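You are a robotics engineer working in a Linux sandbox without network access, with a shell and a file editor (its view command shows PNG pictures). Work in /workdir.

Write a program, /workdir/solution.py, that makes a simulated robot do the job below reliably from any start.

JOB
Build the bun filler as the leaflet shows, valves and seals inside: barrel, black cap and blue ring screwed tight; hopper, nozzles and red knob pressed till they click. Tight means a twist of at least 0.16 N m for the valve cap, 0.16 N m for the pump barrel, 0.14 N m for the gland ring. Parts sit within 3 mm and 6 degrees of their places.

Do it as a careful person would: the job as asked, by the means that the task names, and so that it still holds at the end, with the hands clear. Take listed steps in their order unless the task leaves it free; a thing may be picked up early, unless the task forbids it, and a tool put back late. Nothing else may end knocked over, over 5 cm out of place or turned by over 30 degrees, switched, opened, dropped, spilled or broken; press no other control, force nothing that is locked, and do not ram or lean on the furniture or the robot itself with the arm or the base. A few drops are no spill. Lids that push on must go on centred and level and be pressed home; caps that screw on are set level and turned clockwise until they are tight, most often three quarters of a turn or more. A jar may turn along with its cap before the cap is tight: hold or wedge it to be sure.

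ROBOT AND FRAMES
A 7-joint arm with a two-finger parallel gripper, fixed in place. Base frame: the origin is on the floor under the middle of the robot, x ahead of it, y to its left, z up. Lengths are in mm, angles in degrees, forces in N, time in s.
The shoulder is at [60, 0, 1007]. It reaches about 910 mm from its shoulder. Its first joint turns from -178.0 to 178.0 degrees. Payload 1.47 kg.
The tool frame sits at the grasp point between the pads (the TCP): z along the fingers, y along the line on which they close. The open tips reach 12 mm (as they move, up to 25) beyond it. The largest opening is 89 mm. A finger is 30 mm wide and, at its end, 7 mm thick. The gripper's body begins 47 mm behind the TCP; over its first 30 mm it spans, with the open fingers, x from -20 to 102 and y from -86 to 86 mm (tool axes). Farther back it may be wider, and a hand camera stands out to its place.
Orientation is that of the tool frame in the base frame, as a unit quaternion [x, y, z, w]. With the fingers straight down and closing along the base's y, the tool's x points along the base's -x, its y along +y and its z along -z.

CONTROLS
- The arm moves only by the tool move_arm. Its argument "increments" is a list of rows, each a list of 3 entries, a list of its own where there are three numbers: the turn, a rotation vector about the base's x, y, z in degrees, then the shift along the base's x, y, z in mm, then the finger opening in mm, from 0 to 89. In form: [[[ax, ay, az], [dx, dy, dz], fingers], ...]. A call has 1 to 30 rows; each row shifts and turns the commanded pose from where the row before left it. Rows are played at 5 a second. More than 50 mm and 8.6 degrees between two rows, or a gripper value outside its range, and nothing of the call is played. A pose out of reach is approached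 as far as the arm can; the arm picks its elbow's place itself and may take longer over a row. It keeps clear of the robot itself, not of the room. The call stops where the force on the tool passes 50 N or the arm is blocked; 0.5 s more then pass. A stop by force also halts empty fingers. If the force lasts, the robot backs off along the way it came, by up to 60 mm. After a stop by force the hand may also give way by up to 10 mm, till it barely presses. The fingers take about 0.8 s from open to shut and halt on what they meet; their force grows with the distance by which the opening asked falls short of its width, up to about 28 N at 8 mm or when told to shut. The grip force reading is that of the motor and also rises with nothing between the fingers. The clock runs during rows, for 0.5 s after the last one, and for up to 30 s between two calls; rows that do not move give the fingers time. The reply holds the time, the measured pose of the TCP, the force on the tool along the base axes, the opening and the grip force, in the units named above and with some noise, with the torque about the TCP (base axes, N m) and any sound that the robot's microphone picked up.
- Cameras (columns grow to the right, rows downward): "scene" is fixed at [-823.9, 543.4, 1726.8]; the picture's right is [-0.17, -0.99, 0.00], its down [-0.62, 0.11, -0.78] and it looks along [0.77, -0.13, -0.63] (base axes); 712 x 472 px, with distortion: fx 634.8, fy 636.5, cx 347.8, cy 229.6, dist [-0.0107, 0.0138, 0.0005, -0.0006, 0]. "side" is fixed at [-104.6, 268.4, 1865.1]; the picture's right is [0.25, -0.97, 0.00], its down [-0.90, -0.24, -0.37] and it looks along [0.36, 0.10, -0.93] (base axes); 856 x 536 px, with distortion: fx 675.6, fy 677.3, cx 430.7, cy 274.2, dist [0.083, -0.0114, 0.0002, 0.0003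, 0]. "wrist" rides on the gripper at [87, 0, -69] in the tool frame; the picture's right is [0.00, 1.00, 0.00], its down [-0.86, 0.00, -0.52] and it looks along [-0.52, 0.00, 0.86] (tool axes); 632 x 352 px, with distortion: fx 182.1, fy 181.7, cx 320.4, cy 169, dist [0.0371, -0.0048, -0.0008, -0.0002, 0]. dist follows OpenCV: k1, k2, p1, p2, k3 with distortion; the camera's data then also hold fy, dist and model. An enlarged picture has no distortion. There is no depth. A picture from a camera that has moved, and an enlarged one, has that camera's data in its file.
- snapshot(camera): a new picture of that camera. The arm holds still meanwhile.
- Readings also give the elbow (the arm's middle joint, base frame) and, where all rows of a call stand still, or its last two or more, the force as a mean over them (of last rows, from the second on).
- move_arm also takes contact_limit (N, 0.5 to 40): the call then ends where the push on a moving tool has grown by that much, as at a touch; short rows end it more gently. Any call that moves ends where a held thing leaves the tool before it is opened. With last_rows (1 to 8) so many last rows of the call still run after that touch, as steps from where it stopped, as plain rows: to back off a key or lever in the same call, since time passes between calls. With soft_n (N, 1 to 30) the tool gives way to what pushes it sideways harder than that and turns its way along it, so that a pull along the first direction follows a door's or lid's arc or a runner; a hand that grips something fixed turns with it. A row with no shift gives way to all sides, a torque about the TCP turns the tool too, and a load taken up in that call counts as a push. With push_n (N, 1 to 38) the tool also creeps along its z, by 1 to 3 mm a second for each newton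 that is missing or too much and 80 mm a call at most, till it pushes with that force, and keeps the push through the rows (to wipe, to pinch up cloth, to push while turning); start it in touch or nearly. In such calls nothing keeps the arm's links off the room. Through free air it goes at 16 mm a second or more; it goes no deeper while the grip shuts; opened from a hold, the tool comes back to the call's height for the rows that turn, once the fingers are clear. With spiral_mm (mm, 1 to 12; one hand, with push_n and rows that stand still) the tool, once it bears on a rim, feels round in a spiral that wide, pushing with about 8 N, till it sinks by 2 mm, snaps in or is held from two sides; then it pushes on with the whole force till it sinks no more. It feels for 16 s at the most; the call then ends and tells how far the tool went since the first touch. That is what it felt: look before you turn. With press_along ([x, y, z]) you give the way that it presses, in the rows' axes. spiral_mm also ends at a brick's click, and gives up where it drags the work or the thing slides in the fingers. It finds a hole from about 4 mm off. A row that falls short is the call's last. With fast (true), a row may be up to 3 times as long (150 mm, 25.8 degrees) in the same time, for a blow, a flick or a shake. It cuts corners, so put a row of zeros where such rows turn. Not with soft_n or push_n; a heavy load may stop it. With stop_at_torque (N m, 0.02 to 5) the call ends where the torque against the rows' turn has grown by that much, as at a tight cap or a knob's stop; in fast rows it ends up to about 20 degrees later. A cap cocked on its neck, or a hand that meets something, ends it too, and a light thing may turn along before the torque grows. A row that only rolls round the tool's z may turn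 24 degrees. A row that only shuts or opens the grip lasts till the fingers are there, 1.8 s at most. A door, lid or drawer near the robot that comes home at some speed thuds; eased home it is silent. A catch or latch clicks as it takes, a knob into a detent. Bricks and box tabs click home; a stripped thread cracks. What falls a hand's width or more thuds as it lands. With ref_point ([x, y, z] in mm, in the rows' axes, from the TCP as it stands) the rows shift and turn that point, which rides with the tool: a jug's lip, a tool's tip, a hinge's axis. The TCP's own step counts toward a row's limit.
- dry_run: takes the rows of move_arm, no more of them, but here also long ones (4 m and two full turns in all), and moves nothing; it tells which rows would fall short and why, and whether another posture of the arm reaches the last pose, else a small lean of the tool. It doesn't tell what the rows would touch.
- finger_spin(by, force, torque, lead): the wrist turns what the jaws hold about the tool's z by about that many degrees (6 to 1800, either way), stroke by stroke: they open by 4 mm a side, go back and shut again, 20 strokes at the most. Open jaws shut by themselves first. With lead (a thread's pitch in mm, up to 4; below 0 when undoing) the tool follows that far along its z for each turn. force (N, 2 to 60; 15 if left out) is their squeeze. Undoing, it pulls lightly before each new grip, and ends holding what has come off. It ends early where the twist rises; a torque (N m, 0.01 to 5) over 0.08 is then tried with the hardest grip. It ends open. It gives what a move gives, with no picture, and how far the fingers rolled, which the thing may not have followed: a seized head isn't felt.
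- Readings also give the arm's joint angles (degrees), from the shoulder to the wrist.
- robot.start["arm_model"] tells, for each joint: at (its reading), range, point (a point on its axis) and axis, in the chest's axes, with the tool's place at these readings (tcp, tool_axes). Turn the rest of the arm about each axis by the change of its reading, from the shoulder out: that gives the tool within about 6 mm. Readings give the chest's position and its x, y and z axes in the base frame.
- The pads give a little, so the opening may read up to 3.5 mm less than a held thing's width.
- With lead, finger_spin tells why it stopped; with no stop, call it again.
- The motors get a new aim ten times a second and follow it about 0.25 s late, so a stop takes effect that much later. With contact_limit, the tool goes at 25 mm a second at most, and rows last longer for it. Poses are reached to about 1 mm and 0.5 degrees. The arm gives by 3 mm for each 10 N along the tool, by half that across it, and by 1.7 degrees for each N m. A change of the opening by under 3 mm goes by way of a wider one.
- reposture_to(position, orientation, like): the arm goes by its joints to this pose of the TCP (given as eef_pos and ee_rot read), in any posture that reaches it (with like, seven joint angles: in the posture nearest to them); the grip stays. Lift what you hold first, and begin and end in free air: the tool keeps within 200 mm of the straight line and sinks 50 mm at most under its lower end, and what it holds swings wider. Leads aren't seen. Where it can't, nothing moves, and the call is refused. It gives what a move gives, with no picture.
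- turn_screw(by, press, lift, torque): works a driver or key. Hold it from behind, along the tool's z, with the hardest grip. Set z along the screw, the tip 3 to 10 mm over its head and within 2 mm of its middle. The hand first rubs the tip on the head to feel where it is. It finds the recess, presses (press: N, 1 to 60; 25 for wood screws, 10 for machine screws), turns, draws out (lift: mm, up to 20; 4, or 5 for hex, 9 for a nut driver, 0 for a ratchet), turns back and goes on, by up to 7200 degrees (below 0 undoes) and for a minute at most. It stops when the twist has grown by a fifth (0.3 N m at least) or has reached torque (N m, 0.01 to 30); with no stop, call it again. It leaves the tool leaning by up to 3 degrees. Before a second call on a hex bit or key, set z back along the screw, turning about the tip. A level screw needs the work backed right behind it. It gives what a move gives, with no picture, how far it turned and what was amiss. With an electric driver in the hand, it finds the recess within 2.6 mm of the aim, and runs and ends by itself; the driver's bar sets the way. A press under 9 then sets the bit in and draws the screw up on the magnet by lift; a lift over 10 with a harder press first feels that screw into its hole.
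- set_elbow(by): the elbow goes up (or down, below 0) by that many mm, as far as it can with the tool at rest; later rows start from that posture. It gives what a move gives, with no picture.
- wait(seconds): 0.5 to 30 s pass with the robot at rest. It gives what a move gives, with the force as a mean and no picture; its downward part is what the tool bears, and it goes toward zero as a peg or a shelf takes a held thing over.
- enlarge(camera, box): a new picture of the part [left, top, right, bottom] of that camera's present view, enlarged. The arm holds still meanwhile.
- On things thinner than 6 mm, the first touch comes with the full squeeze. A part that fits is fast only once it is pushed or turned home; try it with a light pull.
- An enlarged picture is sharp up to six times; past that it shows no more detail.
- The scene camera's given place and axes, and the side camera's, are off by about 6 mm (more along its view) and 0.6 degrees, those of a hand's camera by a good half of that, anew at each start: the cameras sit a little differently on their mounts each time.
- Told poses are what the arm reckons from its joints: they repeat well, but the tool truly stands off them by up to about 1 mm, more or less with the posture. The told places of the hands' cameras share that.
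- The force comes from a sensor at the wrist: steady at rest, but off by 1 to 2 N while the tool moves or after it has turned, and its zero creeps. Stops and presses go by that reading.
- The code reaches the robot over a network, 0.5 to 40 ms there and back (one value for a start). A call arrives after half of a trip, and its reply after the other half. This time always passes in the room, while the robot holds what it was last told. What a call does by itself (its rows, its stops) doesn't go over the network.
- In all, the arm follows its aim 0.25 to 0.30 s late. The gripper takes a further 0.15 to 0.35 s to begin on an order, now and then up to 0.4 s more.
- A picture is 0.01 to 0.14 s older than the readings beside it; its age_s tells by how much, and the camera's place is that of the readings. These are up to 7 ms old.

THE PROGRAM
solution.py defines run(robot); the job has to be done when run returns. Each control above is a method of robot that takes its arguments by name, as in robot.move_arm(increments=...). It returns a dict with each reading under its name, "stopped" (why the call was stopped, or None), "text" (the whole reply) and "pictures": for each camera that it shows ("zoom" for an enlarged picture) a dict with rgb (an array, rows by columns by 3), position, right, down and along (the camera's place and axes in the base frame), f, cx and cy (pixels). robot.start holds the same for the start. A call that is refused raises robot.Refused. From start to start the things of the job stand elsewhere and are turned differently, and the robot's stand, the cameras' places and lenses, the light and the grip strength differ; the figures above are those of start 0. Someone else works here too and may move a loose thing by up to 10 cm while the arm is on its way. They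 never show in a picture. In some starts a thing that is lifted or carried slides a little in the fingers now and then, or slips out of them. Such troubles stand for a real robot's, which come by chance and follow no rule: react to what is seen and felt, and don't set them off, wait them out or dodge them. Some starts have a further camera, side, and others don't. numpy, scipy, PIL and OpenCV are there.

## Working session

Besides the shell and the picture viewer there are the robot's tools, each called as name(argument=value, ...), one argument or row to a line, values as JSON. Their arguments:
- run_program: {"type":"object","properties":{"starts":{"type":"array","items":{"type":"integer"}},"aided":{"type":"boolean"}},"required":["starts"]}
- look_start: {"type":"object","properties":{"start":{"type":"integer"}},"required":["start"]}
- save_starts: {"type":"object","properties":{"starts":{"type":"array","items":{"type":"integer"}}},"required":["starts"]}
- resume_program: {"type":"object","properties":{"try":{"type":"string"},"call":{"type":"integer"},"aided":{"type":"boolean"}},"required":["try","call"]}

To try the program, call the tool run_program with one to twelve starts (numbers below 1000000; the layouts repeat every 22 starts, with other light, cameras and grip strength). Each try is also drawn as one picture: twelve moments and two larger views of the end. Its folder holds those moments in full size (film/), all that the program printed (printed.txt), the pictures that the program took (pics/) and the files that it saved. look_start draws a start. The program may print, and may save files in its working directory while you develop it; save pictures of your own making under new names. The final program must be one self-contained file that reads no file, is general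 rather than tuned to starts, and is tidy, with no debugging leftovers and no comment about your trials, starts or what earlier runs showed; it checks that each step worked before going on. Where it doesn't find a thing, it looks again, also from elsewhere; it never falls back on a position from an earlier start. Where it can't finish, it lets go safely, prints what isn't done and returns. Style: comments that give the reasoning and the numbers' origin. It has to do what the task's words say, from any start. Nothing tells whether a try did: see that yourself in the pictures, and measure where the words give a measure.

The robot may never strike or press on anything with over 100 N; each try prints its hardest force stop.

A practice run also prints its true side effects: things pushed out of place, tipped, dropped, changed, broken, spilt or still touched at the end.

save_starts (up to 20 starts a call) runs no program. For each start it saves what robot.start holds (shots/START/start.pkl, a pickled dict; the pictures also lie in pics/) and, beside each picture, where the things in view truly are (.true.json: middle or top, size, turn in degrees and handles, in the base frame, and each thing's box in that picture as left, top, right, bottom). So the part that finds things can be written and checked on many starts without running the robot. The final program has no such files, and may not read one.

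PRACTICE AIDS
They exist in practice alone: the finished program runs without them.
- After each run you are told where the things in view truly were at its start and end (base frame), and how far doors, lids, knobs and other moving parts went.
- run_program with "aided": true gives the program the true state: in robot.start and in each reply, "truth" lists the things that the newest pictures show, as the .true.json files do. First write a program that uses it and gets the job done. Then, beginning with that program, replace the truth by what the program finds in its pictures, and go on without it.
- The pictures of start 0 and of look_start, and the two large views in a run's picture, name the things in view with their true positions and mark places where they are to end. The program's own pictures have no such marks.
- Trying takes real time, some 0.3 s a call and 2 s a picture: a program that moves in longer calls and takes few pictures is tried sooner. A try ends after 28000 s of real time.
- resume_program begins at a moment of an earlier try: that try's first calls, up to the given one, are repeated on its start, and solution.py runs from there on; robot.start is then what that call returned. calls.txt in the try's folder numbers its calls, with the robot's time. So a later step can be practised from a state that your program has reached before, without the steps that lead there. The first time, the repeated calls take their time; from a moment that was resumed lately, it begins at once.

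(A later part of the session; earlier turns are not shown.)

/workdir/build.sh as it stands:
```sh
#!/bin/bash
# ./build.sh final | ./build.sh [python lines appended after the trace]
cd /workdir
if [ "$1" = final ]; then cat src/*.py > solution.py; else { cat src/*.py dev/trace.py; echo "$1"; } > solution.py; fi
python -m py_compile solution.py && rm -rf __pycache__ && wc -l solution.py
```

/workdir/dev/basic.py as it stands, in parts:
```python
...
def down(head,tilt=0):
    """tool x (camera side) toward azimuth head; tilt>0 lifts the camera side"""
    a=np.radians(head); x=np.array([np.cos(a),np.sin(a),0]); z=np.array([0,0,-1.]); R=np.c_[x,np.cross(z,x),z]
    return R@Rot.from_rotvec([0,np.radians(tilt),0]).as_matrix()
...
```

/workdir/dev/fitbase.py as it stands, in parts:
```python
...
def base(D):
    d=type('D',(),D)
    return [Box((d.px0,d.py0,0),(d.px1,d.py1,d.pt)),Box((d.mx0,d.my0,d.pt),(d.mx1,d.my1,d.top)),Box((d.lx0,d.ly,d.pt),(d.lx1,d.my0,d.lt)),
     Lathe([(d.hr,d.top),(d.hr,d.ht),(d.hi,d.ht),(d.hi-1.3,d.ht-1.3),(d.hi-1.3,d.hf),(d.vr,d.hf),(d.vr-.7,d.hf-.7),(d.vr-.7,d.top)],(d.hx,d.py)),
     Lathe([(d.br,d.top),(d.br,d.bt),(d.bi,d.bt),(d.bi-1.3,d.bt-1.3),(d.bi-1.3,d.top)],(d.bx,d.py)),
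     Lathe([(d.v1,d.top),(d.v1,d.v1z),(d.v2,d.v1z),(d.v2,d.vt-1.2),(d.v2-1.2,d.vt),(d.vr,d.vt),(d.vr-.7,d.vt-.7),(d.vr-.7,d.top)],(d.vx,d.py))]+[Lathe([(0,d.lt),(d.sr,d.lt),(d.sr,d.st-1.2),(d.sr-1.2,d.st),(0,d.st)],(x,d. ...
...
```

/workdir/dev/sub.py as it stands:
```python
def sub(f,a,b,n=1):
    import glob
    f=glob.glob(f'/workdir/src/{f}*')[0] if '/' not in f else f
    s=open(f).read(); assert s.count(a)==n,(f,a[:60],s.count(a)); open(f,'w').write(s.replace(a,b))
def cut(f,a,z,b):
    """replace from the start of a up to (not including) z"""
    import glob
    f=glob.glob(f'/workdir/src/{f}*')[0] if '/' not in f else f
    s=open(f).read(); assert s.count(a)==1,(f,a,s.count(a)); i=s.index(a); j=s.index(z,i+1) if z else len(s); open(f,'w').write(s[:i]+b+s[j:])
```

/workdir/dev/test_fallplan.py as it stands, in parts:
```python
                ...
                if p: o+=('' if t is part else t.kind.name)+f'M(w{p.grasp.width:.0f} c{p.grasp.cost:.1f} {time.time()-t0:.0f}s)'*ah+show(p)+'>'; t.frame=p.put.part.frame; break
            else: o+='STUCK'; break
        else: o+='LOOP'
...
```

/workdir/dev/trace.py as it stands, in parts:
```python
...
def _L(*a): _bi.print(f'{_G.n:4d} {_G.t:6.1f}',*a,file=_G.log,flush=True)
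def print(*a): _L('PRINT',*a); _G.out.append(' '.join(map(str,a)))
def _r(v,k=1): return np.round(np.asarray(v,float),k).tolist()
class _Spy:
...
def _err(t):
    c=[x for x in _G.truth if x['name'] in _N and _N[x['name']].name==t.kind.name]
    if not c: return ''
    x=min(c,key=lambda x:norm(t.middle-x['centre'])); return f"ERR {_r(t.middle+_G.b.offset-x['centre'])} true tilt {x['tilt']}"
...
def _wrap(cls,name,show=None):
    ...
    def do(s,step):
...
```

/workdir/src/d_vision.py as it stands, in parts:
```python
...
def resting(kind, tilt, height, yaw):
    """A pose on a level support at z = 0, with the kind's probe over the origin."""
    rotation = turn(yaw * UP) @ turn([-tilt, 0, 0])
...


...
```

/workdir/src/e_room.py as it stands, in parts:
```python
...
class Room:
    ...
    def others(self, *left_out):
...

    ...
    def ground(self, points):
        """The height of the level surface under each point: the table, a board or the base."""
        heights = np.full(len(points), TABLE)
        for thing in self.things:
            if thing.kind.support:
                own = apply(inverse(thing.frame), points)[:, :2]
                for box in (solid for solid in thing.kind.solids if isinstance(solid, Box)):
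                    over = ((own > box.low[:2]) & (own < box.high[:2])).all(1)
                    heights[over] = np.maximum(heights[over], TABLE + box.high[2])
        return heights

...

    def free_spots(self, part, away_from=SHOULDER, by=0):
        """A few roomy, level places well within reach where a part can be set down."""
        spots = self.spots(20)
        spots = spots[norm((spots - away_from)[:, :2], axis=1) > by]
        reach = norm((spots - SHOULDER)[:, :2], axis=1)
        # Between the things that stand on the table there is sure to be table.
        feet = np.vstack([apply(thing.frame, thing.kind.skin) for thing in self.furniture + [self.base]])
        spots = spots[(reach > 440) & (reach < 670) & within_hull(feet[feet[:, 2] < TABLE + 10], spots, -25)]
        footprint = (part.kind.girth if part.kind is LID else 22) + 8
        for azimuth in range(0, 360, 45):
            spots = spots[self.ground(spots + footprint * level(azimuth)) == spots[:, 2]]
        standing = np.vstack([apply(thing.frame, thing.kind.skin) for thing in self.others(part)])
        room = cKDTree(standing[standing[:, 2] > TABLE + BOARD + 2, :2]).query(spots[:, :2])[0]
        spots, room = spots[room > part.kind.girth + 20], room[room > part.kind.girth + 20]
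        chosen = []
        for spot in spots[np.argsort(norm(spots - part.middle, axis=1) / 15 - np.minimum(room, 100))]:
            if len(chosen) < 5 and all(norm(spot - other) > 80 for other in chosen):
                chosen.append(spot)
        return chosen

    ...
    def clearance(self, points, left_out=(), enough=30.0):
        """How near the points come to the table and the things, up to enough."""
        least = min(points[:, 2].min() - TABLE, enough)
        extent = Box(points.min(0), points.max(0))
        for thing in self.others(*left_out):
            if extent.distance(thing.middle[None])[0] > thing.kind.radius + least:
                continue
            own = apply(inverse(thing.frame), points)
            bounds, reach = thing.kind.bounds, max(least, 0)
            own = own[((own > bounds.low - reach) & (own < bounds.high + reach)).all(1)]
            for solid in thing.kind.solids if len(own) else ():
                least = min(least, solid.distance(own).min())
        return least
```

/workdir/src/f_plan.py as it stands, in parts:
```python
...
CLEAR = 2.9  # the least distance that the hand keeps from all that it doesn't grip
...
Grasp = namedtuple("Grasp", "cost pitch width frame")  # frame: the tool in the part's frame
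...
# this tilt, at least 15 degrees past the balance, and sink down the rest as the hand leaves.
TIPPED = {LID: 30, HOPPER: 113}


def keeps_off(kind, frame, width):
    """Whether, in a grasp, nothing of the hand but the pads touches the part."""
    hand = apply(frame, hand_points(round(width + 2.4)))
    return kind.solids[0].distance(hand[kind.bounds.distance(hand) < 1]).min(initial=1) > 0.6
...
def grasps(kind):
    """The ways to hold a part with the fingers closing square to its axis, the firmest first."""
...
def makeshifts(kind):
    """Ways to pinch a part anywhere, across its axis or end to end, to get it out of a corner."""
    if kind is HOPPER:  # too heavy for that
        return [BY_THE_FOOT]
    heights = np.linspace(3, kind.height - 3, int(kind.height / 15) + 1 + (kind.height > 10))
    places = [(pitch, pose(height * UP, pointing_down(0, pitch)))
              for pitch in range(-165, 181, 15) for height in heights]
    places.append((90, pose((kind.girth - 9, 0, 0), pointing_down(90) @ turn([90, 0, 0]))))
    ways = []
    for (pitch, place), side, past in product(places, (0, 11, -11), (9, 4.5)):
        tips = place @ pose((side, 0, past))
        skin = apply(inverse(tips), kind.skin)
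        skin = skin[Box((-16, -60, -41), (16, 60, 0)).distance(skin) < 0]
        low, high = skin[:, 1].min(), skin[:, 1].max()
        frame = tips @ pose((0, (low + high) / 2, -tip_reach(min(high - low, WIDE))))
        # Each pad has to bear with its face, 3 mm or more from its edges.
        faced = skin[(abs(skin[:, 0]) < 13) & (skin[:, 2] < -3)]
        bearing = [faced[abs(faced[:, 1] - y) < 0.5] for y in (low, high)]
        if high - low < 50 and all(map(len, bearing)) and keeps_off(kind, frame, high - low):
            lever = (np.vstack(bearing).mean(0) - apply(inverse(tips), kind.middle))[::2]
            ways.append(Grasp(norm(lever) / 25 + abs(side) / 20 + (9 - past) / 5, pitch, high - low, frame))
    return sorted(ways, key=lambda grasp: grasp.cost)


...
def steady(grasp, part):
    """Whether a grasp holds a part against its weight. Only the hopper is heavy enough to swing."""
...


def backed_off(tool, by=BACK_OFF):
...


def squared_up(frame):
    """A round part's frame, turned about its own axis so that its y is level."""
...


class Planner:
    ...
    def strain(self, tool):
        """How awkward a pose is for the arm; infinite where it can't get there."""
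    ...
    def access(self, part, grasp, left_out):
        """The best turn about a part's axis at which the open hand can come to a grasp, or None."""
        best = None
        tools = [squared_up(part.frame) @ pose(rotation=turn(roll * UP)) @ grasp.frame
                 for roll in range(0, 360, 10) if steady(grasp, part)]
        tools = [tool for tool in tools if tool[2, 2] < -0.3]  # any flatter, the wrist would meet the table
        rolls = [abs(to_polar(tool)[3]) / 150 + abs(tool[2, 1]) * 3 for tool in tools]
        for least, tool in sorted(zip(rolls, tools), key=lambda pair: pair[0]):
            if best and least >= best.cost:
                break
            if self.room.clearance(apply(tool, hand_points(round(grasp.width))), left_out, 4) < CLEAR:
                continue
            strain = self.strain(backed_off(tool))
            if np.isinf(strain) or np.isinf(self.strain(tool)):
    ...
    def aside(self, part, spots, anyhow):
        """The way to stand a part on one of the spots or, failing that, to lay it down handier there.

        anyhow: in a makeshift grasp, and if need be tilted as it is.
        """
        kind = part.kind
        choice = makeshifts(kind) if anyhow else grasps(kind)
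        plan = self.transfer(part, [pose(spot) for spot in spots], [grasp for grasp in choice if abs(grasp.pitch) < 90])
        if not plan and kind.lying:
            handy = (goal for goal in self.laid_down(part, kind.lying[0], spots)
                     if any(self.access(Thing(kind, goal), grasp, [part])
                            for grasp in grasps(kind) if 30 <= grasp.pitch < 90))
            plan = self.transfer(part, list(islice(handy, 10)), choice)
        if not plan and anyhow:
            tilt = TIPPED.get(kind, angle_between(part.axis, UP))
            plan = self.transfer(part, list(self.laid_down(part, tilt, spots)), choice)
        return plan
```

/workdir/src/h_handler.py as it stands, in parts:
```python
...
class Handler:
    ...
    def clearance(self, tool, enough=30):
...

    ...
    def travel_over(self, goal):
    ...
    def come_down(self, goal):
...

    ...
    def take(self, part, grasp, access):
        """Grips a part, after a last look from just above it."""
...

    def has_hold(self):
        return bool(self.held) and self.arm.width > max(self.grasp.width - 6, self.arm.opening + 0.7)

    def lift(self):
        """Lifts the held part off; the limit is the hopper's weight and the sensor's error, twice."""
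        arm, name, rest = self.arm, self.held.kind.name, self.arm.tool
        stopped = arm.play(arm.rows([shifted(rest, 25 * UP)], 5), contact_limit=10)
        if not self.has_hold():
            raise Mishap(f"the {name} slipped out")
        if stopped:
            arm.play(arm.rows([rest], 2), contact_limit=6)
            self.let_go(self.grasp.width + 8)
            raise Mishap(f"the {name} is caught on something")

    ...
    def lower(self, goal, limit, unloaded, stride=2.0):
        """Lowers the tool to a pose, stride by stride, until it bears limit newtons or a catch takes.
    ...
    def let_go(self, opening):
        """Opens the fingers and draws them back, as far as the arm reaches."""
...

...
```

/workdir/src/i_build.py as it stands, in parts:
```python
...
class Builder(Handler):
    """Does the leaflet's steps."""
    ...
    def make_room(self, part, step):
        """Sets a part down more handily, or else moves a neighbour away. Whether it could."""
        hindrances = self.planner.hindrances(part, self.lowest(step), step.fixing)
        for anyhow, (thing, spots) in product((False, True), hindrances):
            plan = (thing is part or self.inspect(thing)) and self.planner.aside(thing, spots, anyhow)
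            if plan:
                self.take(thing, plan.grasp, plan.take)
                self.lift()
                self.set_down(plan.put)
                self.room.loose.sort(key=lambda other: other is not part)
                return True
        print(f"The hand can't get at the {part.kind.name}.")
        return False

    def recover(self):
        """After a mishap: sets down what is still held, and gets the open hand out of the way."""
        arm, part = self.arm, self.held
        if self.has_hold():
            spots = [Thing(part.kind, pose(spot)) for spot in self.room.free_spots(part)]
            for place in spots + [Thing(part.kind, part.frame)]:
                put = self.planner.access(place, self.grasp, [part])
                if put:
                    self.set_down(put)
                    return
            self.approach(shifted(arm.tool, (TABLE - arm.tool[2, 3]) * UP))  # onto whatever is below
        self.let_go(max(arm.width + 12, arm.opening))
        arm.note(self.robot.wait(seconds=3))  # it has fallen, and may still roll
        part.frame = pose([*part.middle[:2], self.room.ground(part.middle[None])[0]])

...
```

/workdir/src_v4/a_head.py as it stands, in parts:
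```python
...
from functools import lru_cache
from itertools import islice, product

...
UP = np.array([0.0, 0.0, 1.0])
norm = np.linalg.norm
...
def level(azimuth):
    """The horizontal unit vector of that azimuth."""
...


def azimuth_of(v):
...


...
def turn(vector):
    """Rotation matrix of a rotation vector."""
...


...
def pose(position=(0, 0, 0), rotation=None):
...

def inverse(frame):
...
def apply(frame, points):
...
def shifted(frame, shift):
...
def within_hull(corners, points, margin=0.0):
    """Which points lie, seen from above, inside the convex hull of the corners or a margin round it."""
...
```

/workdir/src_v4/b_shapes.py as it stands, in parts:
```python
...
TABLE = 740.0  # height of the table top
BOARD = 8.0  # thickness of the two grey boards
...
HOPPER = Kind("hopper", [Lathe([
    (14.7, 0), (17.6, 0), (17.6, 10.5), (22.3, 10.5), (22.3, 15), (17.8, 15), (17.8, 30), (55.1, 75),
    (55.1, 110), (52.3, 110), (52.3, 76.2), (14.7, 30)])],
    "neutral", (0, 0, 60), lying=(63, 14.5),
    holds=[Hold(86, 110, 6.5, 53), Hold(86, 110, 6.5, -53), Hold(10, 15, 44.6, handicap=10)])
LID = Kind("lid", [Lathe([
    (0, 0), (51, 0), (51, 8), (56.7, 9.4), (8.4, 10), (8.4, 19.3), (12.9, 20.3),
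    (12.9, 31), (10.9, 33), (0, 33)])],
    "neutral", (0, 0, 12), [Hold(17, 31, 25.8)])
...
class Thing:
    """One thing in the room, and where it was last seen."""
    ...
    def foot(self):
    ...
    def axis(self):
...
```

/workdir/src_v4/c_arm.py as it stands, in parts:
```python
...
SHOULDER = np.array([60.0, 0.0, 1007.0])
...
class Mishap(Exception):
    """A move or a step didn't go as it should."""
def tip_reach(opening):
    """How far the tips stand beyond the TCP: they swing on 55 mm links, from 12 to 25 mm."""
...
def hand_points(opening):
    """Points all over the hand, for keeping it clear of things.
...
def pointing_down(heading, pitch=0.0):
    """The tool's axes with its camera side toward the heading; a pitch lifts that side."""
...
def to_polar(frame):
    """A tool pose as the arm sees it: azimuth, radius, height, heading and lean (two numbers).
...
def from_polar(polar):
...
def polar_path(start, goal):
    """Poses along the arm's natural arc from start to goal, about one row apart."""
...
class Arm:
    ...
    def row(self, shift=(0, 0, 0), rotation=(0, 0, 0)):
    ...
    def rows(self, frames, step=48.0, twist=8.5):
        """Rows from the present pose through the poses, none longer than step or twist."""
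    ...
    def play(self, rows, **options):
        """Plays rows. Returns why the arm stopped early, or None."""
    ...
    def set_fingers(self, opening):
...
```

```bash
cd /workdir && cat > /tmp/e.py <<'EOF'
exec(open('/workdir/dev/sub.py').read())
cut('e_','    def free_spots(','        chosen = []','''    def roominess(self, part, spots):
        """How far spots are, seen from above, from all else that is higher than the boards."""
        standing = np.vstack([apply(thing.frame, thing.kind.skin) for thing in self.others(part)])
        return cKDTree(standing[standing[:, 2] > TABLE + BOARD + 2, :2]).query(spots[:, :2])[0]

    def free_spots(self, part, away_from=SHOULDER, by=0):
        """A few roomy, level places well within reach where a part can be set down."""
        spots = self.spots(20)
        spots = spots[norm((spots - away_from)[:, :2], axis=1) > by]
        reach = norm((spots - SHOULDER)[:, :2], axis=1)
        # Between the things that stand on the table there is sure to be table.
        feet = np.vstack([apply(thing.frame, thing.kind.skin) for thing in self.furniture + [self.base]])
        spots = spots[(reach > 440) & (reach < 670) & within_hull(feet[feet[:, 2] < TABLE + 10], spots, -25)]
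        footprint = (part.kind.girth if part.kind is LID else 22) + 8
        for azimuth in range(0, 360, 45):
            spots = spots[self.ground(spots + footprint * level(azimuth)) == spots[:, 2]]
        room = self.roominess(part, spots)
        spots, room = spots[room > part.kind.girth + 20], room[room > part.kind.girth + 20]
''')
sub('f_','''    places.append((90, pose((kind.girth - 9, 0, 0), pointing_down(90) @ turn([90, 0, 0]))))
''','''    places += [(90, pose((kind.girth - 9, 0, 0), pointing_down(side) @ turn([side, 0, 0]))) for side in (90, -90)]
''')
sub('f_','''TIPPED = {LID: 30, HOPPER: 113}
''','''TIPPED = {LID: 30, HOPPER: 113}

# The shut hand, with the lowest edge of its tips at the origin.
POKES = [Grasp(0, pitch, 0, pose(rotation=pointing_down(0, pitch)) @ pose((16 * np.sign(pitch), 0, -tip_reach(0))))
         for pitch in (0, 20, -20, 40)]
''')
s=open('/workdir/src/f_plan.py').read()+'''
    def poke(self, part, point, way):
        """A pose with the shut fingertips on a part, over a point, that is free to go a way; or None."""
        skin = apply(part.frame, part.kind.skin)
        top = skin[norm((skin - point)[:, :2], axis=1) < 16, 2].max(initial=0)
        for poke in POKES:
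            access = self.access(Thing(part.kind, pose([*point[:2], top])), poke, [part])
            if access and self.strain(shifted(access.tool, way)) < np.inf:
                hand = apply(access.tool, hand_points(0))
                if self.room.clearance(np.vstack([hand + way / 2, hand + way]), [part], 4) > CLEAR:
                    return access.tool
        return None

    def rockings(self, lid):
        """Points that, pressed down, rock a lid on its knob so that the hand gets at its raised side."""
        knob, options = apply(lid.frame, LID.height * UP), []
        for azimuth in range(0, 360, 20):
            frame = resting(LID, 154, 35, azimuth + 90)  # so it rests on its knob and its rim
            frame = shifted(frame, [*(knob - apply(frame, LID.height * UP))[:2], *self.room.ground(knob[None])])
            if self.room.clearance(apply(frame, LID.skin) + BOARD * UP, [lid], 1) > 0:
                ways = (self.access(Thing(LID, frame), grasp, [lid]) for grasp in makeshifts(LID) if grasp.width < 12)
                options += [(access.cost, azimuth) for access in islice(filter(None, ways), 1)]
        return [lid.foot + 45 * level(azimuth) for _, azimuth in sorted(options)]

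    def shove(self, part):
        """For a part that no grasp gets at: a pose to press on it from, and a way to drag it; or None."""
        for point in self.rockings(part) if part.kind is LID and part.axis[2] < -0.8 else ():
            tool = self.poke(part, point, -30 * UP)
            if tool is not None:
                return tool, np.zeros(3)
        # It is dragged into the open and toward the middle of the arm's reach.
        ways = np.array([length * level(azimuth) for length in (25, 50, 90) for azimuth in range(0, 360, 20)])
        ways = ways[(norm(ways, axis=1) < 2 * part.kind.radius) & within_hull(self.room.table, part.middle + ways, -100)]
        worth = (np.minimum(self.room.roominess(part, part.middle + ways), 150)
                 - abs(norm((part.middle + ways - SHOULDER)[:, :2], axis=1) - 560) / 2)
        skin = apply(part.frame, part.kind.skin) + 3 * UP
        at_first = self.room.clearance(skin, [part], 0)
        for way in ways[np.argsort(-worth)]:
            if self.room.clearance(np.vstack([skin + k / 4 * way for k in (1, 2, 3, 4)]), [part], 0) >= at_first:
                tool = self.poke(part, part.middle, way)
                if tool is not None:
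                    return tool, way
        return None
'''
open('/workdir/src/f_plan.py','w').write(s)
sub('h_','''    def has_hold(self):
        return bool(self.held) and self.arm.width > max(self.grasp.width - 6, self.arm.opening + 0.7)
''','''    def lost_hold(self):
        return self.held and self.arm.width < max(self.grasp.width - 6, self.arm.opening + 0.7)
''')
sub('h_','not self.has_hold()','self.lost_hold()',4)
sub('i_','if self.has_hold():','if not self.lost_hold():')
s=open('/workdir/src/h_handler.py').read()+'''
    def drag(self, part, tool, way):
        """Presses on a part with the shut fingertips, with about 4 N, and drags it a way."""
        arm = self.arm
        arm.opening = 1.0
        self.travel_over(backed_off(tool))
        self.come_down(shifted(tool, 6 * UP))
        self.lower(shifted(tool, -part.kind.radius * UP), 4, arm.force)
        arm.play(arm.rows([shifted(arm.tool, way)], 4), contact_limit=10)
        part.frame = shifted(part.frame, way)
        self.let_go(arm.opening)
'''
open('/workdir/src/h_handler.py','w').write(s)
sub('i_','''        print(f"The hand can't get at the {part.kind.name}.")
        return False
''','''        shove = self.planner.shove(part)
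        if shove:
            self.drag(part, *shove)
        else:
            print(f"The hand can't get at the {part.kind.name}.")
        return bool(shove)
''')
sub('i_','''"""Sets a part down more handily, or else moves a neighbour away. Whether it could."""''','''"""Sets a part down more handily, moves a neighbour away, or drags the part. Whether it could."""''')
sub('/workdir/dev/test_fallplan.py',"""            else: o+='STUCK'; break""","""            else:
                t0=time.time(); sh=pl.shove(part)
                if not sh: o+='STUCK'; break
                o+=f'D({sh[1].round()[:2]} {to_polar(sh[0]).round()[2:]} {time.time()-t0:.0f}s)>'; part.frame=shifted(part.frame,sh[1])
                if not sh[1].any():
                    kn=apply(part.frame,33*UP); f=resting(LID,154,35,azimuth_of(sh[0][:3,3]-part.foot)+90); part.frame=shifted(f,[*(kn-apply(f,33*UP))[:2],*room.ground(kn[None])])""")
EOF
python /tmp/e.py; grep -n has_hold src/* dev/trace.py; python - <<'EOF'
exec(open('/workdir/dev/off.py').read())
for t in (152,153,154,155): p=apply(resting(LID,t,0,0),LID.skin); print(t,p[LID.skin[:,2]>20,2].min(),p[LID.skin[:,2]<20,2].min())
EOF
(timeout 560 python dev/test_fallplan.py 49.1 51.1 > /tmp/f1.txt 2>&1 & timeout 560 python -m cProfile -s cumtime dev/test_fallplan.py 53.7 > /tmp/f2.txt 2>&1; wait); cat /tmp/f1.txt; head -32 /tmp/f2.txt | cut -c1-170
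```

```text
152 -34.24258113108328 -34.9164259767953
153 -34.34017565799907 -34.1144801269654
154 -34.427309834748684 -33.30214267601442
155 -34.5039571194178 -32.47966106979924
49 1lid152@21r450:D([0. 0.] [817. 120.   0.   0.] 5s)>M(w10 c2.5 4s)p90>p0
51 1lid151@21r632:D([-9. 49.] [812.  20.   0.   0.] 1s)>D([-25.  43.] [812.   0.   0.   0.] 1s)>D([0. 0.] [813.   0.   0.   0.] 5s)>M(w10 c2.5 3s)p90>p0
53 7piston95@10r681:D([-38.  32.] [ 782. -170.    0.    0.] 1s)>p110>p60>p0
         83584194 function calls (83525538 primitive calls) in 174.048 seconds

   Ordered by: cumulative time

   ncalls  tottime  percall  cumtime  percall filename:lineno(function)
    389/1    0.006    0.000  174.054  174.054 {built-in method builtins.exec}
        1    0.002    0.002  174.054  174.054 test_fallplan.py:1(<module>)
     4732    1.430    0.000  171.389    0.036 f_plan.py:147(access)
        4    0.001    0.000  169.726   42.431 f_plan.py:226(aside)
    54557    9.206    0.000  129.831    0.002 e_room.py:159(clearance)
       12    0.038    0.003  113.239    9.437 f_plan.py:178(transfer)
   341017   30.579    0.000   77.993    0.000 a_head.py:148(distance)
  4756776   58.387    0.000   58.387    0.000 {method 'reduce' of 'numpy.ufunc' objects}
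172610/128612    0.153    0.000   57.815    0.000 {built-in method builtins.any}
       33    0.000    0.000   57.402    1.739 f_plan.py:235(<genexpr>)
     1246    0.019    0.000   57.341    0.046 f_plan.py:236(<genexpr>)
  1742024    8.294    0.000   24.596    0.000 _linalg.py:2623(norm)
   170352    0.916    0.000   19.267    0.000 f_plan.py:119(squared_up)
   400268    5.446    0.000   17.981    0.000 numeric.py:1556(cross)
  1031817    0.513    0.000   14.457    0.000 {method 'sum' of 'numpy.ndarray' objects}
  1031817    0.303    0.000   13.943    0.000 _methods.py:49(_sum)
   909193    0.478    0.000   13.453    0.000 {method 'min' of 'numpy.ndarray' objects}
   909200    0.266    0.000   12.977    0.000 _methods.py:45(_amin)
   665170    5.355    0.000   12.555    0.000 a_head.py:187(distance)
    53327    0.780    0.000   12.550    0.000 c_arm.py:65(to_polar)
  1200804    3.038    0.000   11.381    0.000 numeric.py:1482(moveaxis)
   729045    0.338    0.000    9.187    0.000 {method 'max' of 'numpy.ndarray' objects}
   809206    8.959    0.000    9.137    0.000 a_head.py:70(apply)
   729052    0.203    0.000    8.851    0.000 _methods.py:41(_amax)
   267985    0.109    0.000    8.606    0.000 _methods.py:66(_all)
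   147113    0.118    0.000    8.519    0.000 {method 'all' of 'numpy.ndarray' objects}
```

```bash
cd /workdir && sed -n 30,204p src/a_head.py
```

```text
def level(azimuth):
    """The horizontal unit vector of that azimuth."""
    return np.array([np.cos(np.radians(azimuth)), np.sin(np.radians(azimuth)), 0.0])


def azimuth_of(v):
    return float(np.degrees(np.arctan2(v[1], v[0])))


def angle_between(a, b):
    return float(np.degrees(np.arccos(np.clip(unit(a) @ unit(b), -1, 1))))


def turn(vector):
    """Rotation matrix of a rotation vector."""
    return cv2.Rodrigues(np.radians(np.asarray(vector, float)))[0]


def turn_vector(matrix):
    return Rotation.from_matrix(matrix[:3, :3]).as_rotvec(degrees=True)


def swing(a, b):
    """The least rotation that takes direction a to direction b."""
    return turn(unit(np.cross(a, b)) * angle_between(a, b))


def pose(position=(0, 0, 0), rotation=None):
    result = np.eye(4)
    result[:3, 3] = position
    if rotation is not None:
        result[:3, :3] = rotation
    return result


def inverse(frame):
    return pose(-frame[:3, :3].T @ frame[:3, 3], frame[:3, :3].T)


def apply(frame, points):
    return np.asarray(points, float) @ frame[:3, :3].T + frame[:3, 3]


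def shifted(frame, shift):
    return pose(frame[:3, 3] + shift, frame[:3, :3])


def turned_about(point, rotation):
    """The motion that turns things about a point."""
    return pose(point - rotation @ point, rotation)


def within_hull(corners, points, margin=0.0):
    """Which points lie, seen from above, inside the convex hull of the corners or a margin round it."""
    sides = ConvexHull(corners[:, :2]).equations
    return np.all([points[:, :2] @ side[:2] + side[2] < margin for side in sides], 0)


class Lathe:
    """A solid of revolution about an upright axis, given by its section as (radius, height)."""

    def __init__(self, section, at=(0, 0)):
        self.section = np.array(section, float)
        self.at = np.array([at[0], at[1], 0.0])

    def lines(self, eye, spacing):
        """Points and tangents of its circular edges and of its outline as seen from the eye."""
        eye = eye - self.at
        points, tangents = [], []
        for r, z in self.section[self.section[:, 0] > 0]:
            a = np.linspace(0, 2 * np.pi, max(8, int(2 * np.pi * r / spacing)), endpoint=False)
            points.append(np.stack([r * np.cos(a), r * np.sin(a), np.full(len(a), z)], 1))
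            tangents.append(np.stack([-np.sin(a), np.cos(a), 0 * a], 1))
        for (r0, z0), (r1, z1) in zip(self.section, np.roll(self.section, -1, 0)):
            if z1 - z0 < 2:
                continue
            # A cone's outline runs where its tangent plane passes through the eye.
            cosine = (r0 + (r1 - r0) * (eye[2] - z0) / (z1 - z0)) / max(norm(eye[:2]), 1e-6)
            if abs(cosine) >= 1:
                continue
            count = max(1, int((z1 - z0) / spacing))
            s = (np.arange(count)[:, None] + 0.5) / count
            for side in (-1, 1):
                out = level(azimuth_of(eye) + side * np.degrees(np.arccos(cosine)))
                start, end = r0 * out + z0 * UP, r1 * out + z1 * UP
                points.append(start + s * (end - start))
                tangents.append(np.tile(unit(end - start), (count, 1)))
        return np.vstack(points) + self.at, np.vstack(tangents)

    def hides(self, points, rays):
        """Whether the solid lies across each ray (unit length, from a point toward the eye)."""
        p = (points - self.at)[:, None, :]
        d = rays[:, None, :]
        (r0, z0), (r1, z1) = self.section.T, np.roll(self.section, -1, 0).T
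        dr, dz = r1 - r0, np.where(z1 == z0, 1e-3, z1 - z0)
        # Each piece of the section sweeps the cone r dz = r0 dz + dr (z - z0).
        m, n = r0 * dz + dr * (p[..., 2] - z0), dr * d[..., 2]
        a = dz ** 2 * (d[..., :2] ** 2).sum(-1) - n * n + 1e-15
        b = dz ** 2 * (p[..., :2] * d[..., :2]).sum(-1) - m * n
        c = dz ** 2 * (p[..., :2] ** 2).sum(-1) - m * m
        square = b * b - a * c
        hidden = np.zeros(len(points), bool)
        for sign in (-1, 1):
            t = (-b + sign * np.sqrt(np.maximum(square, 0))) / a
            s = (p[..., 2] + t * d[..., 2] - z0) / dz
            hidden |= ((square > 0) & (t > 0.3) & (s >= 0) & (s <= 1)).any(1)
        return hidden

    def skin(self, spacing):
        """Points all over its surface."""
        points = []
        for a, b in zip(self.section, np.roll(self.section, -1, 0)):
            for r, z in np.linspace(a, b, int(norm(b - a) / spacing) + 1, endpoint=False):
                t = np.linspace(0, 2 * np.pi, int(2 * np.pi * r / spacing) + 1, endpoint=False)
                points.append(np.stack([r * np.cos(t), r * np.sin(t), np.full(len(t), z)], 1))
        return np.vstack(points) + self.at

    def distance(self, points):
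        """Distance of points from the solid, below 0 inside."""
        p = np.stack([norm((points - self.at)[:, :2], axis=1), points[:, 2]], 1)[:, None] - self.section
        side = np.roll(self.section, -1, 0) - self.section
        along = np.clip((p * side).sum(2) / (side * side).sum(1), 0, 1)
        gap = norm(p - along[..., None] * side, axis=2).min(1)
        # From inside, a way straight outward crosses the section's outline an odd number of times.
        s = p[..., 1] / np.where(side[:, 1] == 0, 1e-9, side[:, 1])
        crossed = ((p[..., 1] >= 0) != (p[..., 1] >= side[:, 1])) & (s * side[:, 0] > p[..., 0])
        return np.where(crossed.sum(1) % 2, -gap, gap)


class Box:
    """A block between two corners; it answers the same questions as a Lathe."""

    def __init__(self, low, high):
        self.low, self.high = np.minimum(low, high) * 1.0, np.maximum(low, high) * 1.0

    def lines(self, eye, spacing):
        points, tangents = [], []
        size = self.high - self.low
        for k in range(3):
            count = max(1, int(size[k] / spacing))
            s = (np.arange(count) + 0.5) / count
            for i, j in ((0, 0), (0, 1), (1, 0), (1, 1)):
                points.append(self.low + size * np.roll(np.stack([s, 0 * s + i, 0 * s + j], 1), k, 1))
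                tangents.append(np.tile(np.eye(3)[k], (count, 1)))
        return np.vstack(points), np.vstack(tangents)

    def hides(self, points, rays):
        rays = np.where(np.abs(rays) < 1e-9, 1e-9, rays)
        a, b = (self.low - points) / rays, (self.high - points) / rays
        return np.maximum(a, b).min(1) - np.maximum(np.minimum(a, b).max(1), 0) > 0.3

    def skin(self, spacing):
        axes = [np.linspace(a, b, int((b - a) / spacing) + 2) for a, b in zip(self.low, self.high)]
        grid = np.stack(np.meshgrid(*axes), -1).reshape(-1, 3)
        return grid[((grid == self.low) | (grid == self.high)).any(1)]

    def distance(self, points):
        d = np.maximum(self.low - points, points - self.high)
        return norm(np.maximum(d, 0), axis=1) + np.minimum(d.max(1), 0)


def hidden_by(solids, points, eye):
    rays = unit(eye - points)
    hidden = np.zeros(len(points), bool)
    for solid in solids:
        hidden |= solid.hides(points, rays)
    return hidden


def visible_lines(solids, eye, spacing):
    """The edges of a shape (a list of solids) that the eye sees, all in the shape's frame."""
    points, tangents = map(np.vstack, zip(*(solid.lines(eye, spacing) for solid in solids)))
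    seen = ~hidden_by(solids, points, eye)
    return points[seen], tangents[seen]
```

```bash
cd /workdir && cat > /tmp/e.py <<'EOF'
exec(open('/workdir/dev/sub.py').read())
sub('a_','''    return np.asarray(points, float) @ frame[:3, :3].T + frame[:3, 3]
''','''    """Points taken out of a frame. Stored by columns, they are several times quicker to compare."""
    return np.asfortranarray(np.asarray(points, float) @ frame[:3, :3].T) + frame[:3, 3]
''')
sub('e_','''            own = own[((own > bounds.low - reach) & (own < bounds.high + reach)).all(1)]
''','''            own = np.asfortranarray(own[((own > bounds.low - reach) & (own < bounds.high + reach)).all(1)])
''')
sub('f_','''        best = None
        tools = [squared_up(part.frame) @ pose(rotation=turn(roll * UP)) @ grasp.frame
                 for roll in range(0, 360, 10) if steady(grasp, part)]
''','''        if not steady(grasp, part):
            return None
        best, squared = None, squared_up(part.frame)
        tools = [squared @ pose(rotation=turn(roll * UP)) @ grasp.frame for roll in range(0, 360, 10)]
''')
sub('f_','''        choice = makeshifts(kind) if anyhow else grasps(kind)
''','''        choice = list(dropwhile(lambda grasp: not self.access(part, grasp, [part]),
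                                makeshifts(kind) if anyhow else grasps(kind)))
''')
sub('f_','if not plan and kind.lying:','if choice and not plan and kind.lying:')
sub('a_','import islice','import dropwhile, islice')
sub('f_','resting(LID, 154, 35,','resting(LID, 153, 34.3,')
EOF
python /tmp/e.py; (time timeout 560 python dev/test_find.py 47 48) 2>&1 | cut -c1-200 & (time python dev/test_fallplan.py 53.7) 2>&1; wait
```

```text
53 7piston95@10r681:D([-38.  32.] [ 782. -170.    0.    0.] 0s)>p110>p60>p0

real	0m46.611s
user	0m45.972s
sys	0m0.075s
47 base 0.50 0.87 0.53 0.52 hopper 70 lid 82 ring 64 knob 60 seal 77,76 barrel 69 piston 63 valve 68,65 cap 65 nozzle 61,58 26 30
48 base 0.58 0.86 0.56 0.57 hopper 80 lid 84 ring 73 knob 68 seal 76,75 barrel 74 piston 68 valve 62,59 cap 62 nozzle 63,61 23 24
395.0625

real	1m43.570s
user	1m41.439s
sys	0m1.556s
```

```bash
cd /workdir && cat > /tmp/e.py <<'EOF'
exec(open('/workdir/dev/sub.py').read())
sub('a_','''    """Points taken out of a frame. Stored by columns, they are several times quicker to compare."""
    return np.asfortranarray(np.asarray(points, float) @ frame[:3, :3].T) + frame[:3, 3]
''','''    return np.asarray(points, float) @ frame[:3, :3].T + frame[:3, 3]
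''')
sub('e_','''        least = min(points[:, 2].min() - TABLE, enough)
''','''        points = np.asfortranarray(points)  # by columns, this all goes several times faster
        least = min(points[:, 2].min() - TABLE, enough)
''')
sub('e_','''            own = apply(inverse(thing.frame), points)
            bounds''','''            own = np.asfortranarray(apply(inverse(thing.frame), points))
            bounds''')
EOF
python /tmp/e.py; cat >> dev/trace.py <<'EOF'
_wrap(Planner,'shove',lambda s,r,*a:r and (_r(to_polar(r[0]),0),_r(r[1],0)))
def tumble(n=1):
    """dev only: the step's part is taken and let go, steeply tilted, beside the base; then only readied"""
    class Ready(Exception): pass
    cnt={}; mount0=Builder.mount_part
    def mount(s,part,step,plan,on):
        arm=s.arm; k=cnt[step.name]=cnt.get(step.name,0)+1
        if k>n: _L('READY',part.kind.name,_err(part)); s.room.loose.sort(key=lambda t:t is part); raise Ready
        s.take(part,plan.grasp,plan.take); s.lift(); rng=np.random.default_rng(int(abs(s.room.base.foot[0])*1000)+k)
        az,r,*_=to_polar(s.room.base.frame)
        goal=from_polar([az+rng.uniform(10,22),min(r+rng.uniform(0,60),600),TABLE+200,0,rng.choice([-1,1])*rng.uniform(95,105),0])
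        s.travel_over(from_polar([*to_polar(goal)[:2],TABLE+260,0,0,0])); arm.play(arm.rows(polar_path(arm.tool,goal))+[arm.row()])
        arm.set_fingers(80); arm.play([arm.row()]*2); f=arm.tool@s.in_hand; s.held=None; part.frame=pose([*f[:2,3],TABLE])
        arm.play(arm.rows(polar_path(arm.tool,from_polar([*to_polar(goal)[:2],TABLE+260,0,0,0])))); raise Mishap('DEV DROP')
    Builder.mount_part=mount; do=Builder.do
    def do2(s,step):
        try: return do(s,step)
        except Ready: return True
    Builder.do=do2
EOF
sed -i 's/> to_seat\\|/> to_seat\\|> shove\\|/' Q; ./build.sh "MAXREAL=1500; ONLY=[10]; tumble(2)"
```

```text
2253 solution.py
```

run_program(
  starts=[44,45,46,57],
  aided=true,
)

```text
start 44: the program ran to its end; ended at 214 s after 161 calls; force stops 0; side effects: none; picture: runs/026_start44/film.png
truly, at the start (base frame, mm): bun filler base middle [334.0, 444.0, 776.0], turned -57.0 degrees; poppet valve middle [625.0, 156.0, 766.0], turned 89.0 degrees; sealing ring middle [-4.0, 577.0, 758.0], turned -49.0 degrees; poppet valve middle [387.0, 76.0, 758.0], turned -146.0 degrees; sealing ring middle [48.0, 516.0, 758.0], turned -49.0 degrees; pump piston middle [594.0, 242.0, 810.0], turned -43.0 degrees; hopper lid middle [127.0, 570.0, 764.0], turned -49.0 degrees; filling nozzle middle [579.0, -26.0, 747.0], turned 26.0 degrees; filling nozzle middle [270.0, 198.0, 777.0], turned -51.0 degrees; valve cap middle [611.0, 104.0, 763.0], turned 12.0 degrees; pump barrel middle [255.0, 265.0, 785.0], turned -64.0 degrees; gland ring middle [460.0, 67.0, 754.0], turned 33.0 degrees; plunger knob middle [648.0, 436.0, 753.0], turned 159.0 degrees; custard hopper middle [-53.0, 708.0, 795.0], turned 56.0 degrees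; grey parts board middle [88.0, 623.0, 749.0], turned -49.0 degrees; bun filler leaflet middle [437.0, 636.0, 873.0], turned -45.0 degrees
truly, at the end (base frame, mm): bun filler base middle [334.0, 444.0, 776.0], turned -57.0 degrees; poppet valve middle [625.0, 156.0, 766.0], turned 89.0 degrees; sealing ring middle [-4.0, 577.0, 758.0], turned -49.0 degrees; poppet valve middle [387.0, 76.0, 758.0], turned -146.0 degrees; sealing ring middle [48.0, 516.0, 758.0], turned -49.0 degrees; pump piston middle [594.0, 242.0, 810.0], turned -43.0 degrees; hopper lid middle [191.0, 567.0, 764.0], turned -26.0 degrees; filling nozzle middle [579.0, -26.0, 747.0], turned 26.0 degrees; filling nozzle middle [270.0, 198.0, 777.0], turned -51.0 degrees; valve cap middle [611.0, 104.0, 763.0], turned 12.0 degrees; pump barrel middle [255.0, 265.0, 785.0], turned -64.0 degrees; gland ring middle [460.0, 67.0, 754.0], turned 33.0 degrees; plunger knob middle [648.0, 436.0, 753.0], turned 159.0 degrees; custard hopper middle [-53.0, 708.0, 795.0], turned 56.0 degrees; bun filler leaflet middle [437.0, 636.0, 873.0], turned -45.0 degrees; grey parts board middle [88.0, 623.0, 749.0], turned -49.0 degrees
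5 lines; The bun filler is built.

start 45: the program ran to its end; ended at 255 s after 177 calls; force stops 0; side effects: none; picture: runs/026_start45/film.png
truly, at the start (base frame, mm): bun filler base middle [378.0, 426.0, 776.0], turned 121.0 degrees; poppet valve middle [563.0, 185.0, 766.0], turned 59.0 degrees; sealing ring middle [33.0, 555.0, 758.0], turned -48.0 degrees; poppet valve middle [721.0, 434.0, 758.0], turned -73.0 degrees; sealing ring middle [87.0, 495.0, 758.0], turned -48.0 degrees; pump piston middle [639.0, 283.0, 810.0], turned -43.0 degrees; hopper lid middle [165.0, 551.0, 764.0], turned -48.0 degrees; filling nozzle middle [703.0, 271.0, 785.0], turned 40.0 degrees; filling nozzle middle [517.0, 273.0, 785.0], turned -154.0 degrees; valve cap middle [458.0, 116.0, 755.0], turned 14.0 degrees; pump barrel middle [282.0, 302.0, 785.0], turned -52.0 degrees; gland ring middle [636.0, 39.0, 748.0], turned -89.0 degrees; plunger knob middle [572.0, 266.0, 760.0], turned 127.0 degrees; custard hopper middle [221.0, 835.0, 795.0], turned -72.0 degrees; grey fittings board middle [577.0, 231.0, 749.0], turned -43.0 degrees
truly, at the end (base frame, mm): bun filler base middle [378.0, 426.0, 776.0], turned 121.0 degrees; poppet valve middle [563.0, 185.0, 766.0], turned 59.0 degrees; sealing ring middle [33.0, 555.0, 758.0], turned -48.0 degrees; poppet valve middle [721.0, 434.0, 758.0], turned -73.0 degrees; sealing ring middle [87.0, 495.0, 758.0], turned -48.0 degrees; pump piston middle [639.0, 283.0, 810.0], turned -43.0 degrees; hopper lid middle [232.0, 548.0, 764.0], turned -105.0 degrees; filling nozzle middle [703.0, 271.0, 785.0], turned 40.0 degrees; filling nozzle middle [517.0, 273.0, 785.0], turned -154.0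 degrees; valve cap middle [458.0, 116.0, 755.0], turned 14.0 degrees; pump barrel middle [282.0, 302.0, 785.0], turned -52.0 degrees; gland ring middle [636.0, 39.0, 748.0], turned -89.0 degrees; plunger knob middle [572.0, 266.0, 760.0], turned 127.0 degrees; custard hopper middle [221.0, 835.0, 795.0], turned -72.0 degrees; bun filler leaflet middle [549.0, 641.0, 873.0], turned -43.0 degrees; grey parts board middle [124.0, 603.0, 749.0], turned -48.0 degrees
4 lines; The bun filler is built.

start 46: the program ran to its end; ended at 201 s after 149 calls; force stops 0; side effects: none; picture: runs/026_start46/film.png
truly, at the start (base frame, mm): bun filler base middle [312.0, 417.0, 776.0], turned 48.0 degrees; poppet valve middle [726.0, 272.0, 766.0], turned 37.0 degrees; sealing ring middle [51.0, 593.0, 758.0], turned -49.0 degrees; poppet valve middle [506.0, 54.0, 758.0], turned 162.0 degrees; sealing ring middle [104.0, 532.0, 758.0], turned -49.0 degrees; pump piston middle [665.0, 274.0, 810.0], turned -42.0 degrees; hopper lid middle [203.0, 580.0, 764.0], turned -162.0 degrees; filling nozzle middle [424.0, 361.0, 777.0], turned -63.0 degrees; filling nozzle middle [542.0, 138.0, 785.0], turned -21.0 degrees; valve cap middle [549.0, 198.0, 763.0], turned -119.0 degrees; pump barrel middle [668.0, 114.0, 793.0], turned 174.0 degrees; gland ring middle [575.0, -6.0, 748.0], turned 101.0 degrees; plunger knob middle [521.0, 398.0, 753.0], turned -14.0 degrees; custard hopper middle [215.0, 791.0, 795.0], turned 134.0 degrees; grey parts board middle [143.0, 639.0, 749.0], turned -49.0 degrees
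truly, at the end (base frame, mm): bun filler base middle [312.0, 417.0, 776.0], turned 48.0 degrees; poppet valve middle [726.0, 272.0, 766.0], turned 37.0 degrees; sealing ring middle [51.0, 593.0, 758.0], turned -49.0 degrees; poppet valve middle [506.0, 54.0, 758.0], turned 162.0 degrees; sealing ring middle [96.0, 535.0, 756.0], turned -55.0 degrees; pump piston middle [665.0, 274.0, 810.0], turned -42.0 degrees; hopper lid middle [165.0, 501.0, 764.0], turned -173.0 degrees; filling nozzle middle [424.0, 361.0, 777.0], turned -63.0 degrees; filling nozzle middle [542.0, 138.0, 785.0], turned -21.0 degrees; valve cap middle [549.0, 198.0, 763.0], turned -119.0 degrees; pump barrel middle [668.0, 114.0, 793.0], turned 174.0 degrees; gland ring middle [575.0, -6.0, 748.0], turned 101.0 degrees; plunger knob middle [521.0, 398.0, 753.0], turned -14.0 degrees; custard hopper middle [215.0, 791.0, 795.0], turned 134.0 degrees; grey parts board middle [143.0, 639.0, 749.0], turned -49.0 degrees; bun filler leaflet middle [555.0, 631.0, 873.0], turned -46.0 degrees
4 lines; The bun filler is built.

start 57: the program ran to its end; ended at 207 s after 146 calls; force stops 0; side effects: none; picture: runs/026_start57/film.png
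truly, at the start (base frame, mm): bun filler base middle [408.0, 446.0, 776.0], turned 53.0 degrees; poppet valve middle [653.0, 100.0, 758.0], turned 119.0 degrees; sealing ring middle [99.0, 619.0, 758.0], turned -32.0 degrees; poppet valve middle [578.0, 463.0, 766.0], turned -121.0 degrees; sealing ring middle [167.0, 576.0, 758.0], turned -32.0 degrees; pump piston middle [631.0, 341.0, 810.0], turned -45.0 degrees; hopper lid middle [272.0, 682.0, 764.0], turned -36.0 degrees; filling nozzle middle [379.0, 210.0, 746.0], turned -42.0 degrees; filling nozzle middle [673.0, 302.0, 785.0], turned -67.0 degrees; valve cap middle [541.0, 93.0, 755.0], turned -36.0 degrees; pump barrel middle [653.0, 220.0, 793.0], turned -166.0 degrees; gland ring middle [576.0, 295.0, 756.0], turned -48.0 degrees; plunger knob middle [580.0, 154.0, 760.0], turned -110.0 degrees; custard hopper middle [110.0, 766.0, 803.0], turned -69.0 degrees; grey fittings board middle [567.0, 291.0, 749.0], turned -45.0 degrees
truly, at the end (base frame, mm): bun filler base middle [408.0, 446.0, 776.0], turned 53.0 degrees; poppet valve middle [653.0, 100.0, 758.0], turned 119.0 degrees; sealing ring middle [99.0, 619.0, 758.0], turned -32.0 degrees; poppet valve middle [578.0, 463.0, 766.0], turned -121.0 degrees; sealing ring middle [167.0, 576.0, 758.0], turned -32.0 degrees; pump piston middle [631.0, 341.0, 810.0], turned -45.0 degrees; hopper lid middle [269.0, 528.0, 761.0], turned -37.0 degrees; filling nozzle middle [379.0, 210.0, 746.0], turned -42.0 degrees; filling nozzle middle [673.0, 302.0, 785.0], turned -67.0 degrees; valve cap middle [541.0, 93.0, 755.0], turned -36.0 degrees; pump barrel middle [653.0, 220.0, 793.0], turned -166.0 degrees; gland ring middle [576.0, 295.0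, 756.0], turned -48.0 degrees; plunger knob middle [580.0, 154.0, 760.0], turned -110.0 degrees; custard hopper middle [110.0, 766.0, 803.0], turned -69.0 degrees; grey fittings board middle [567.0, 291.0, 749.0], turned -45.0 degrees
4 lines; The bun filler is built.
```

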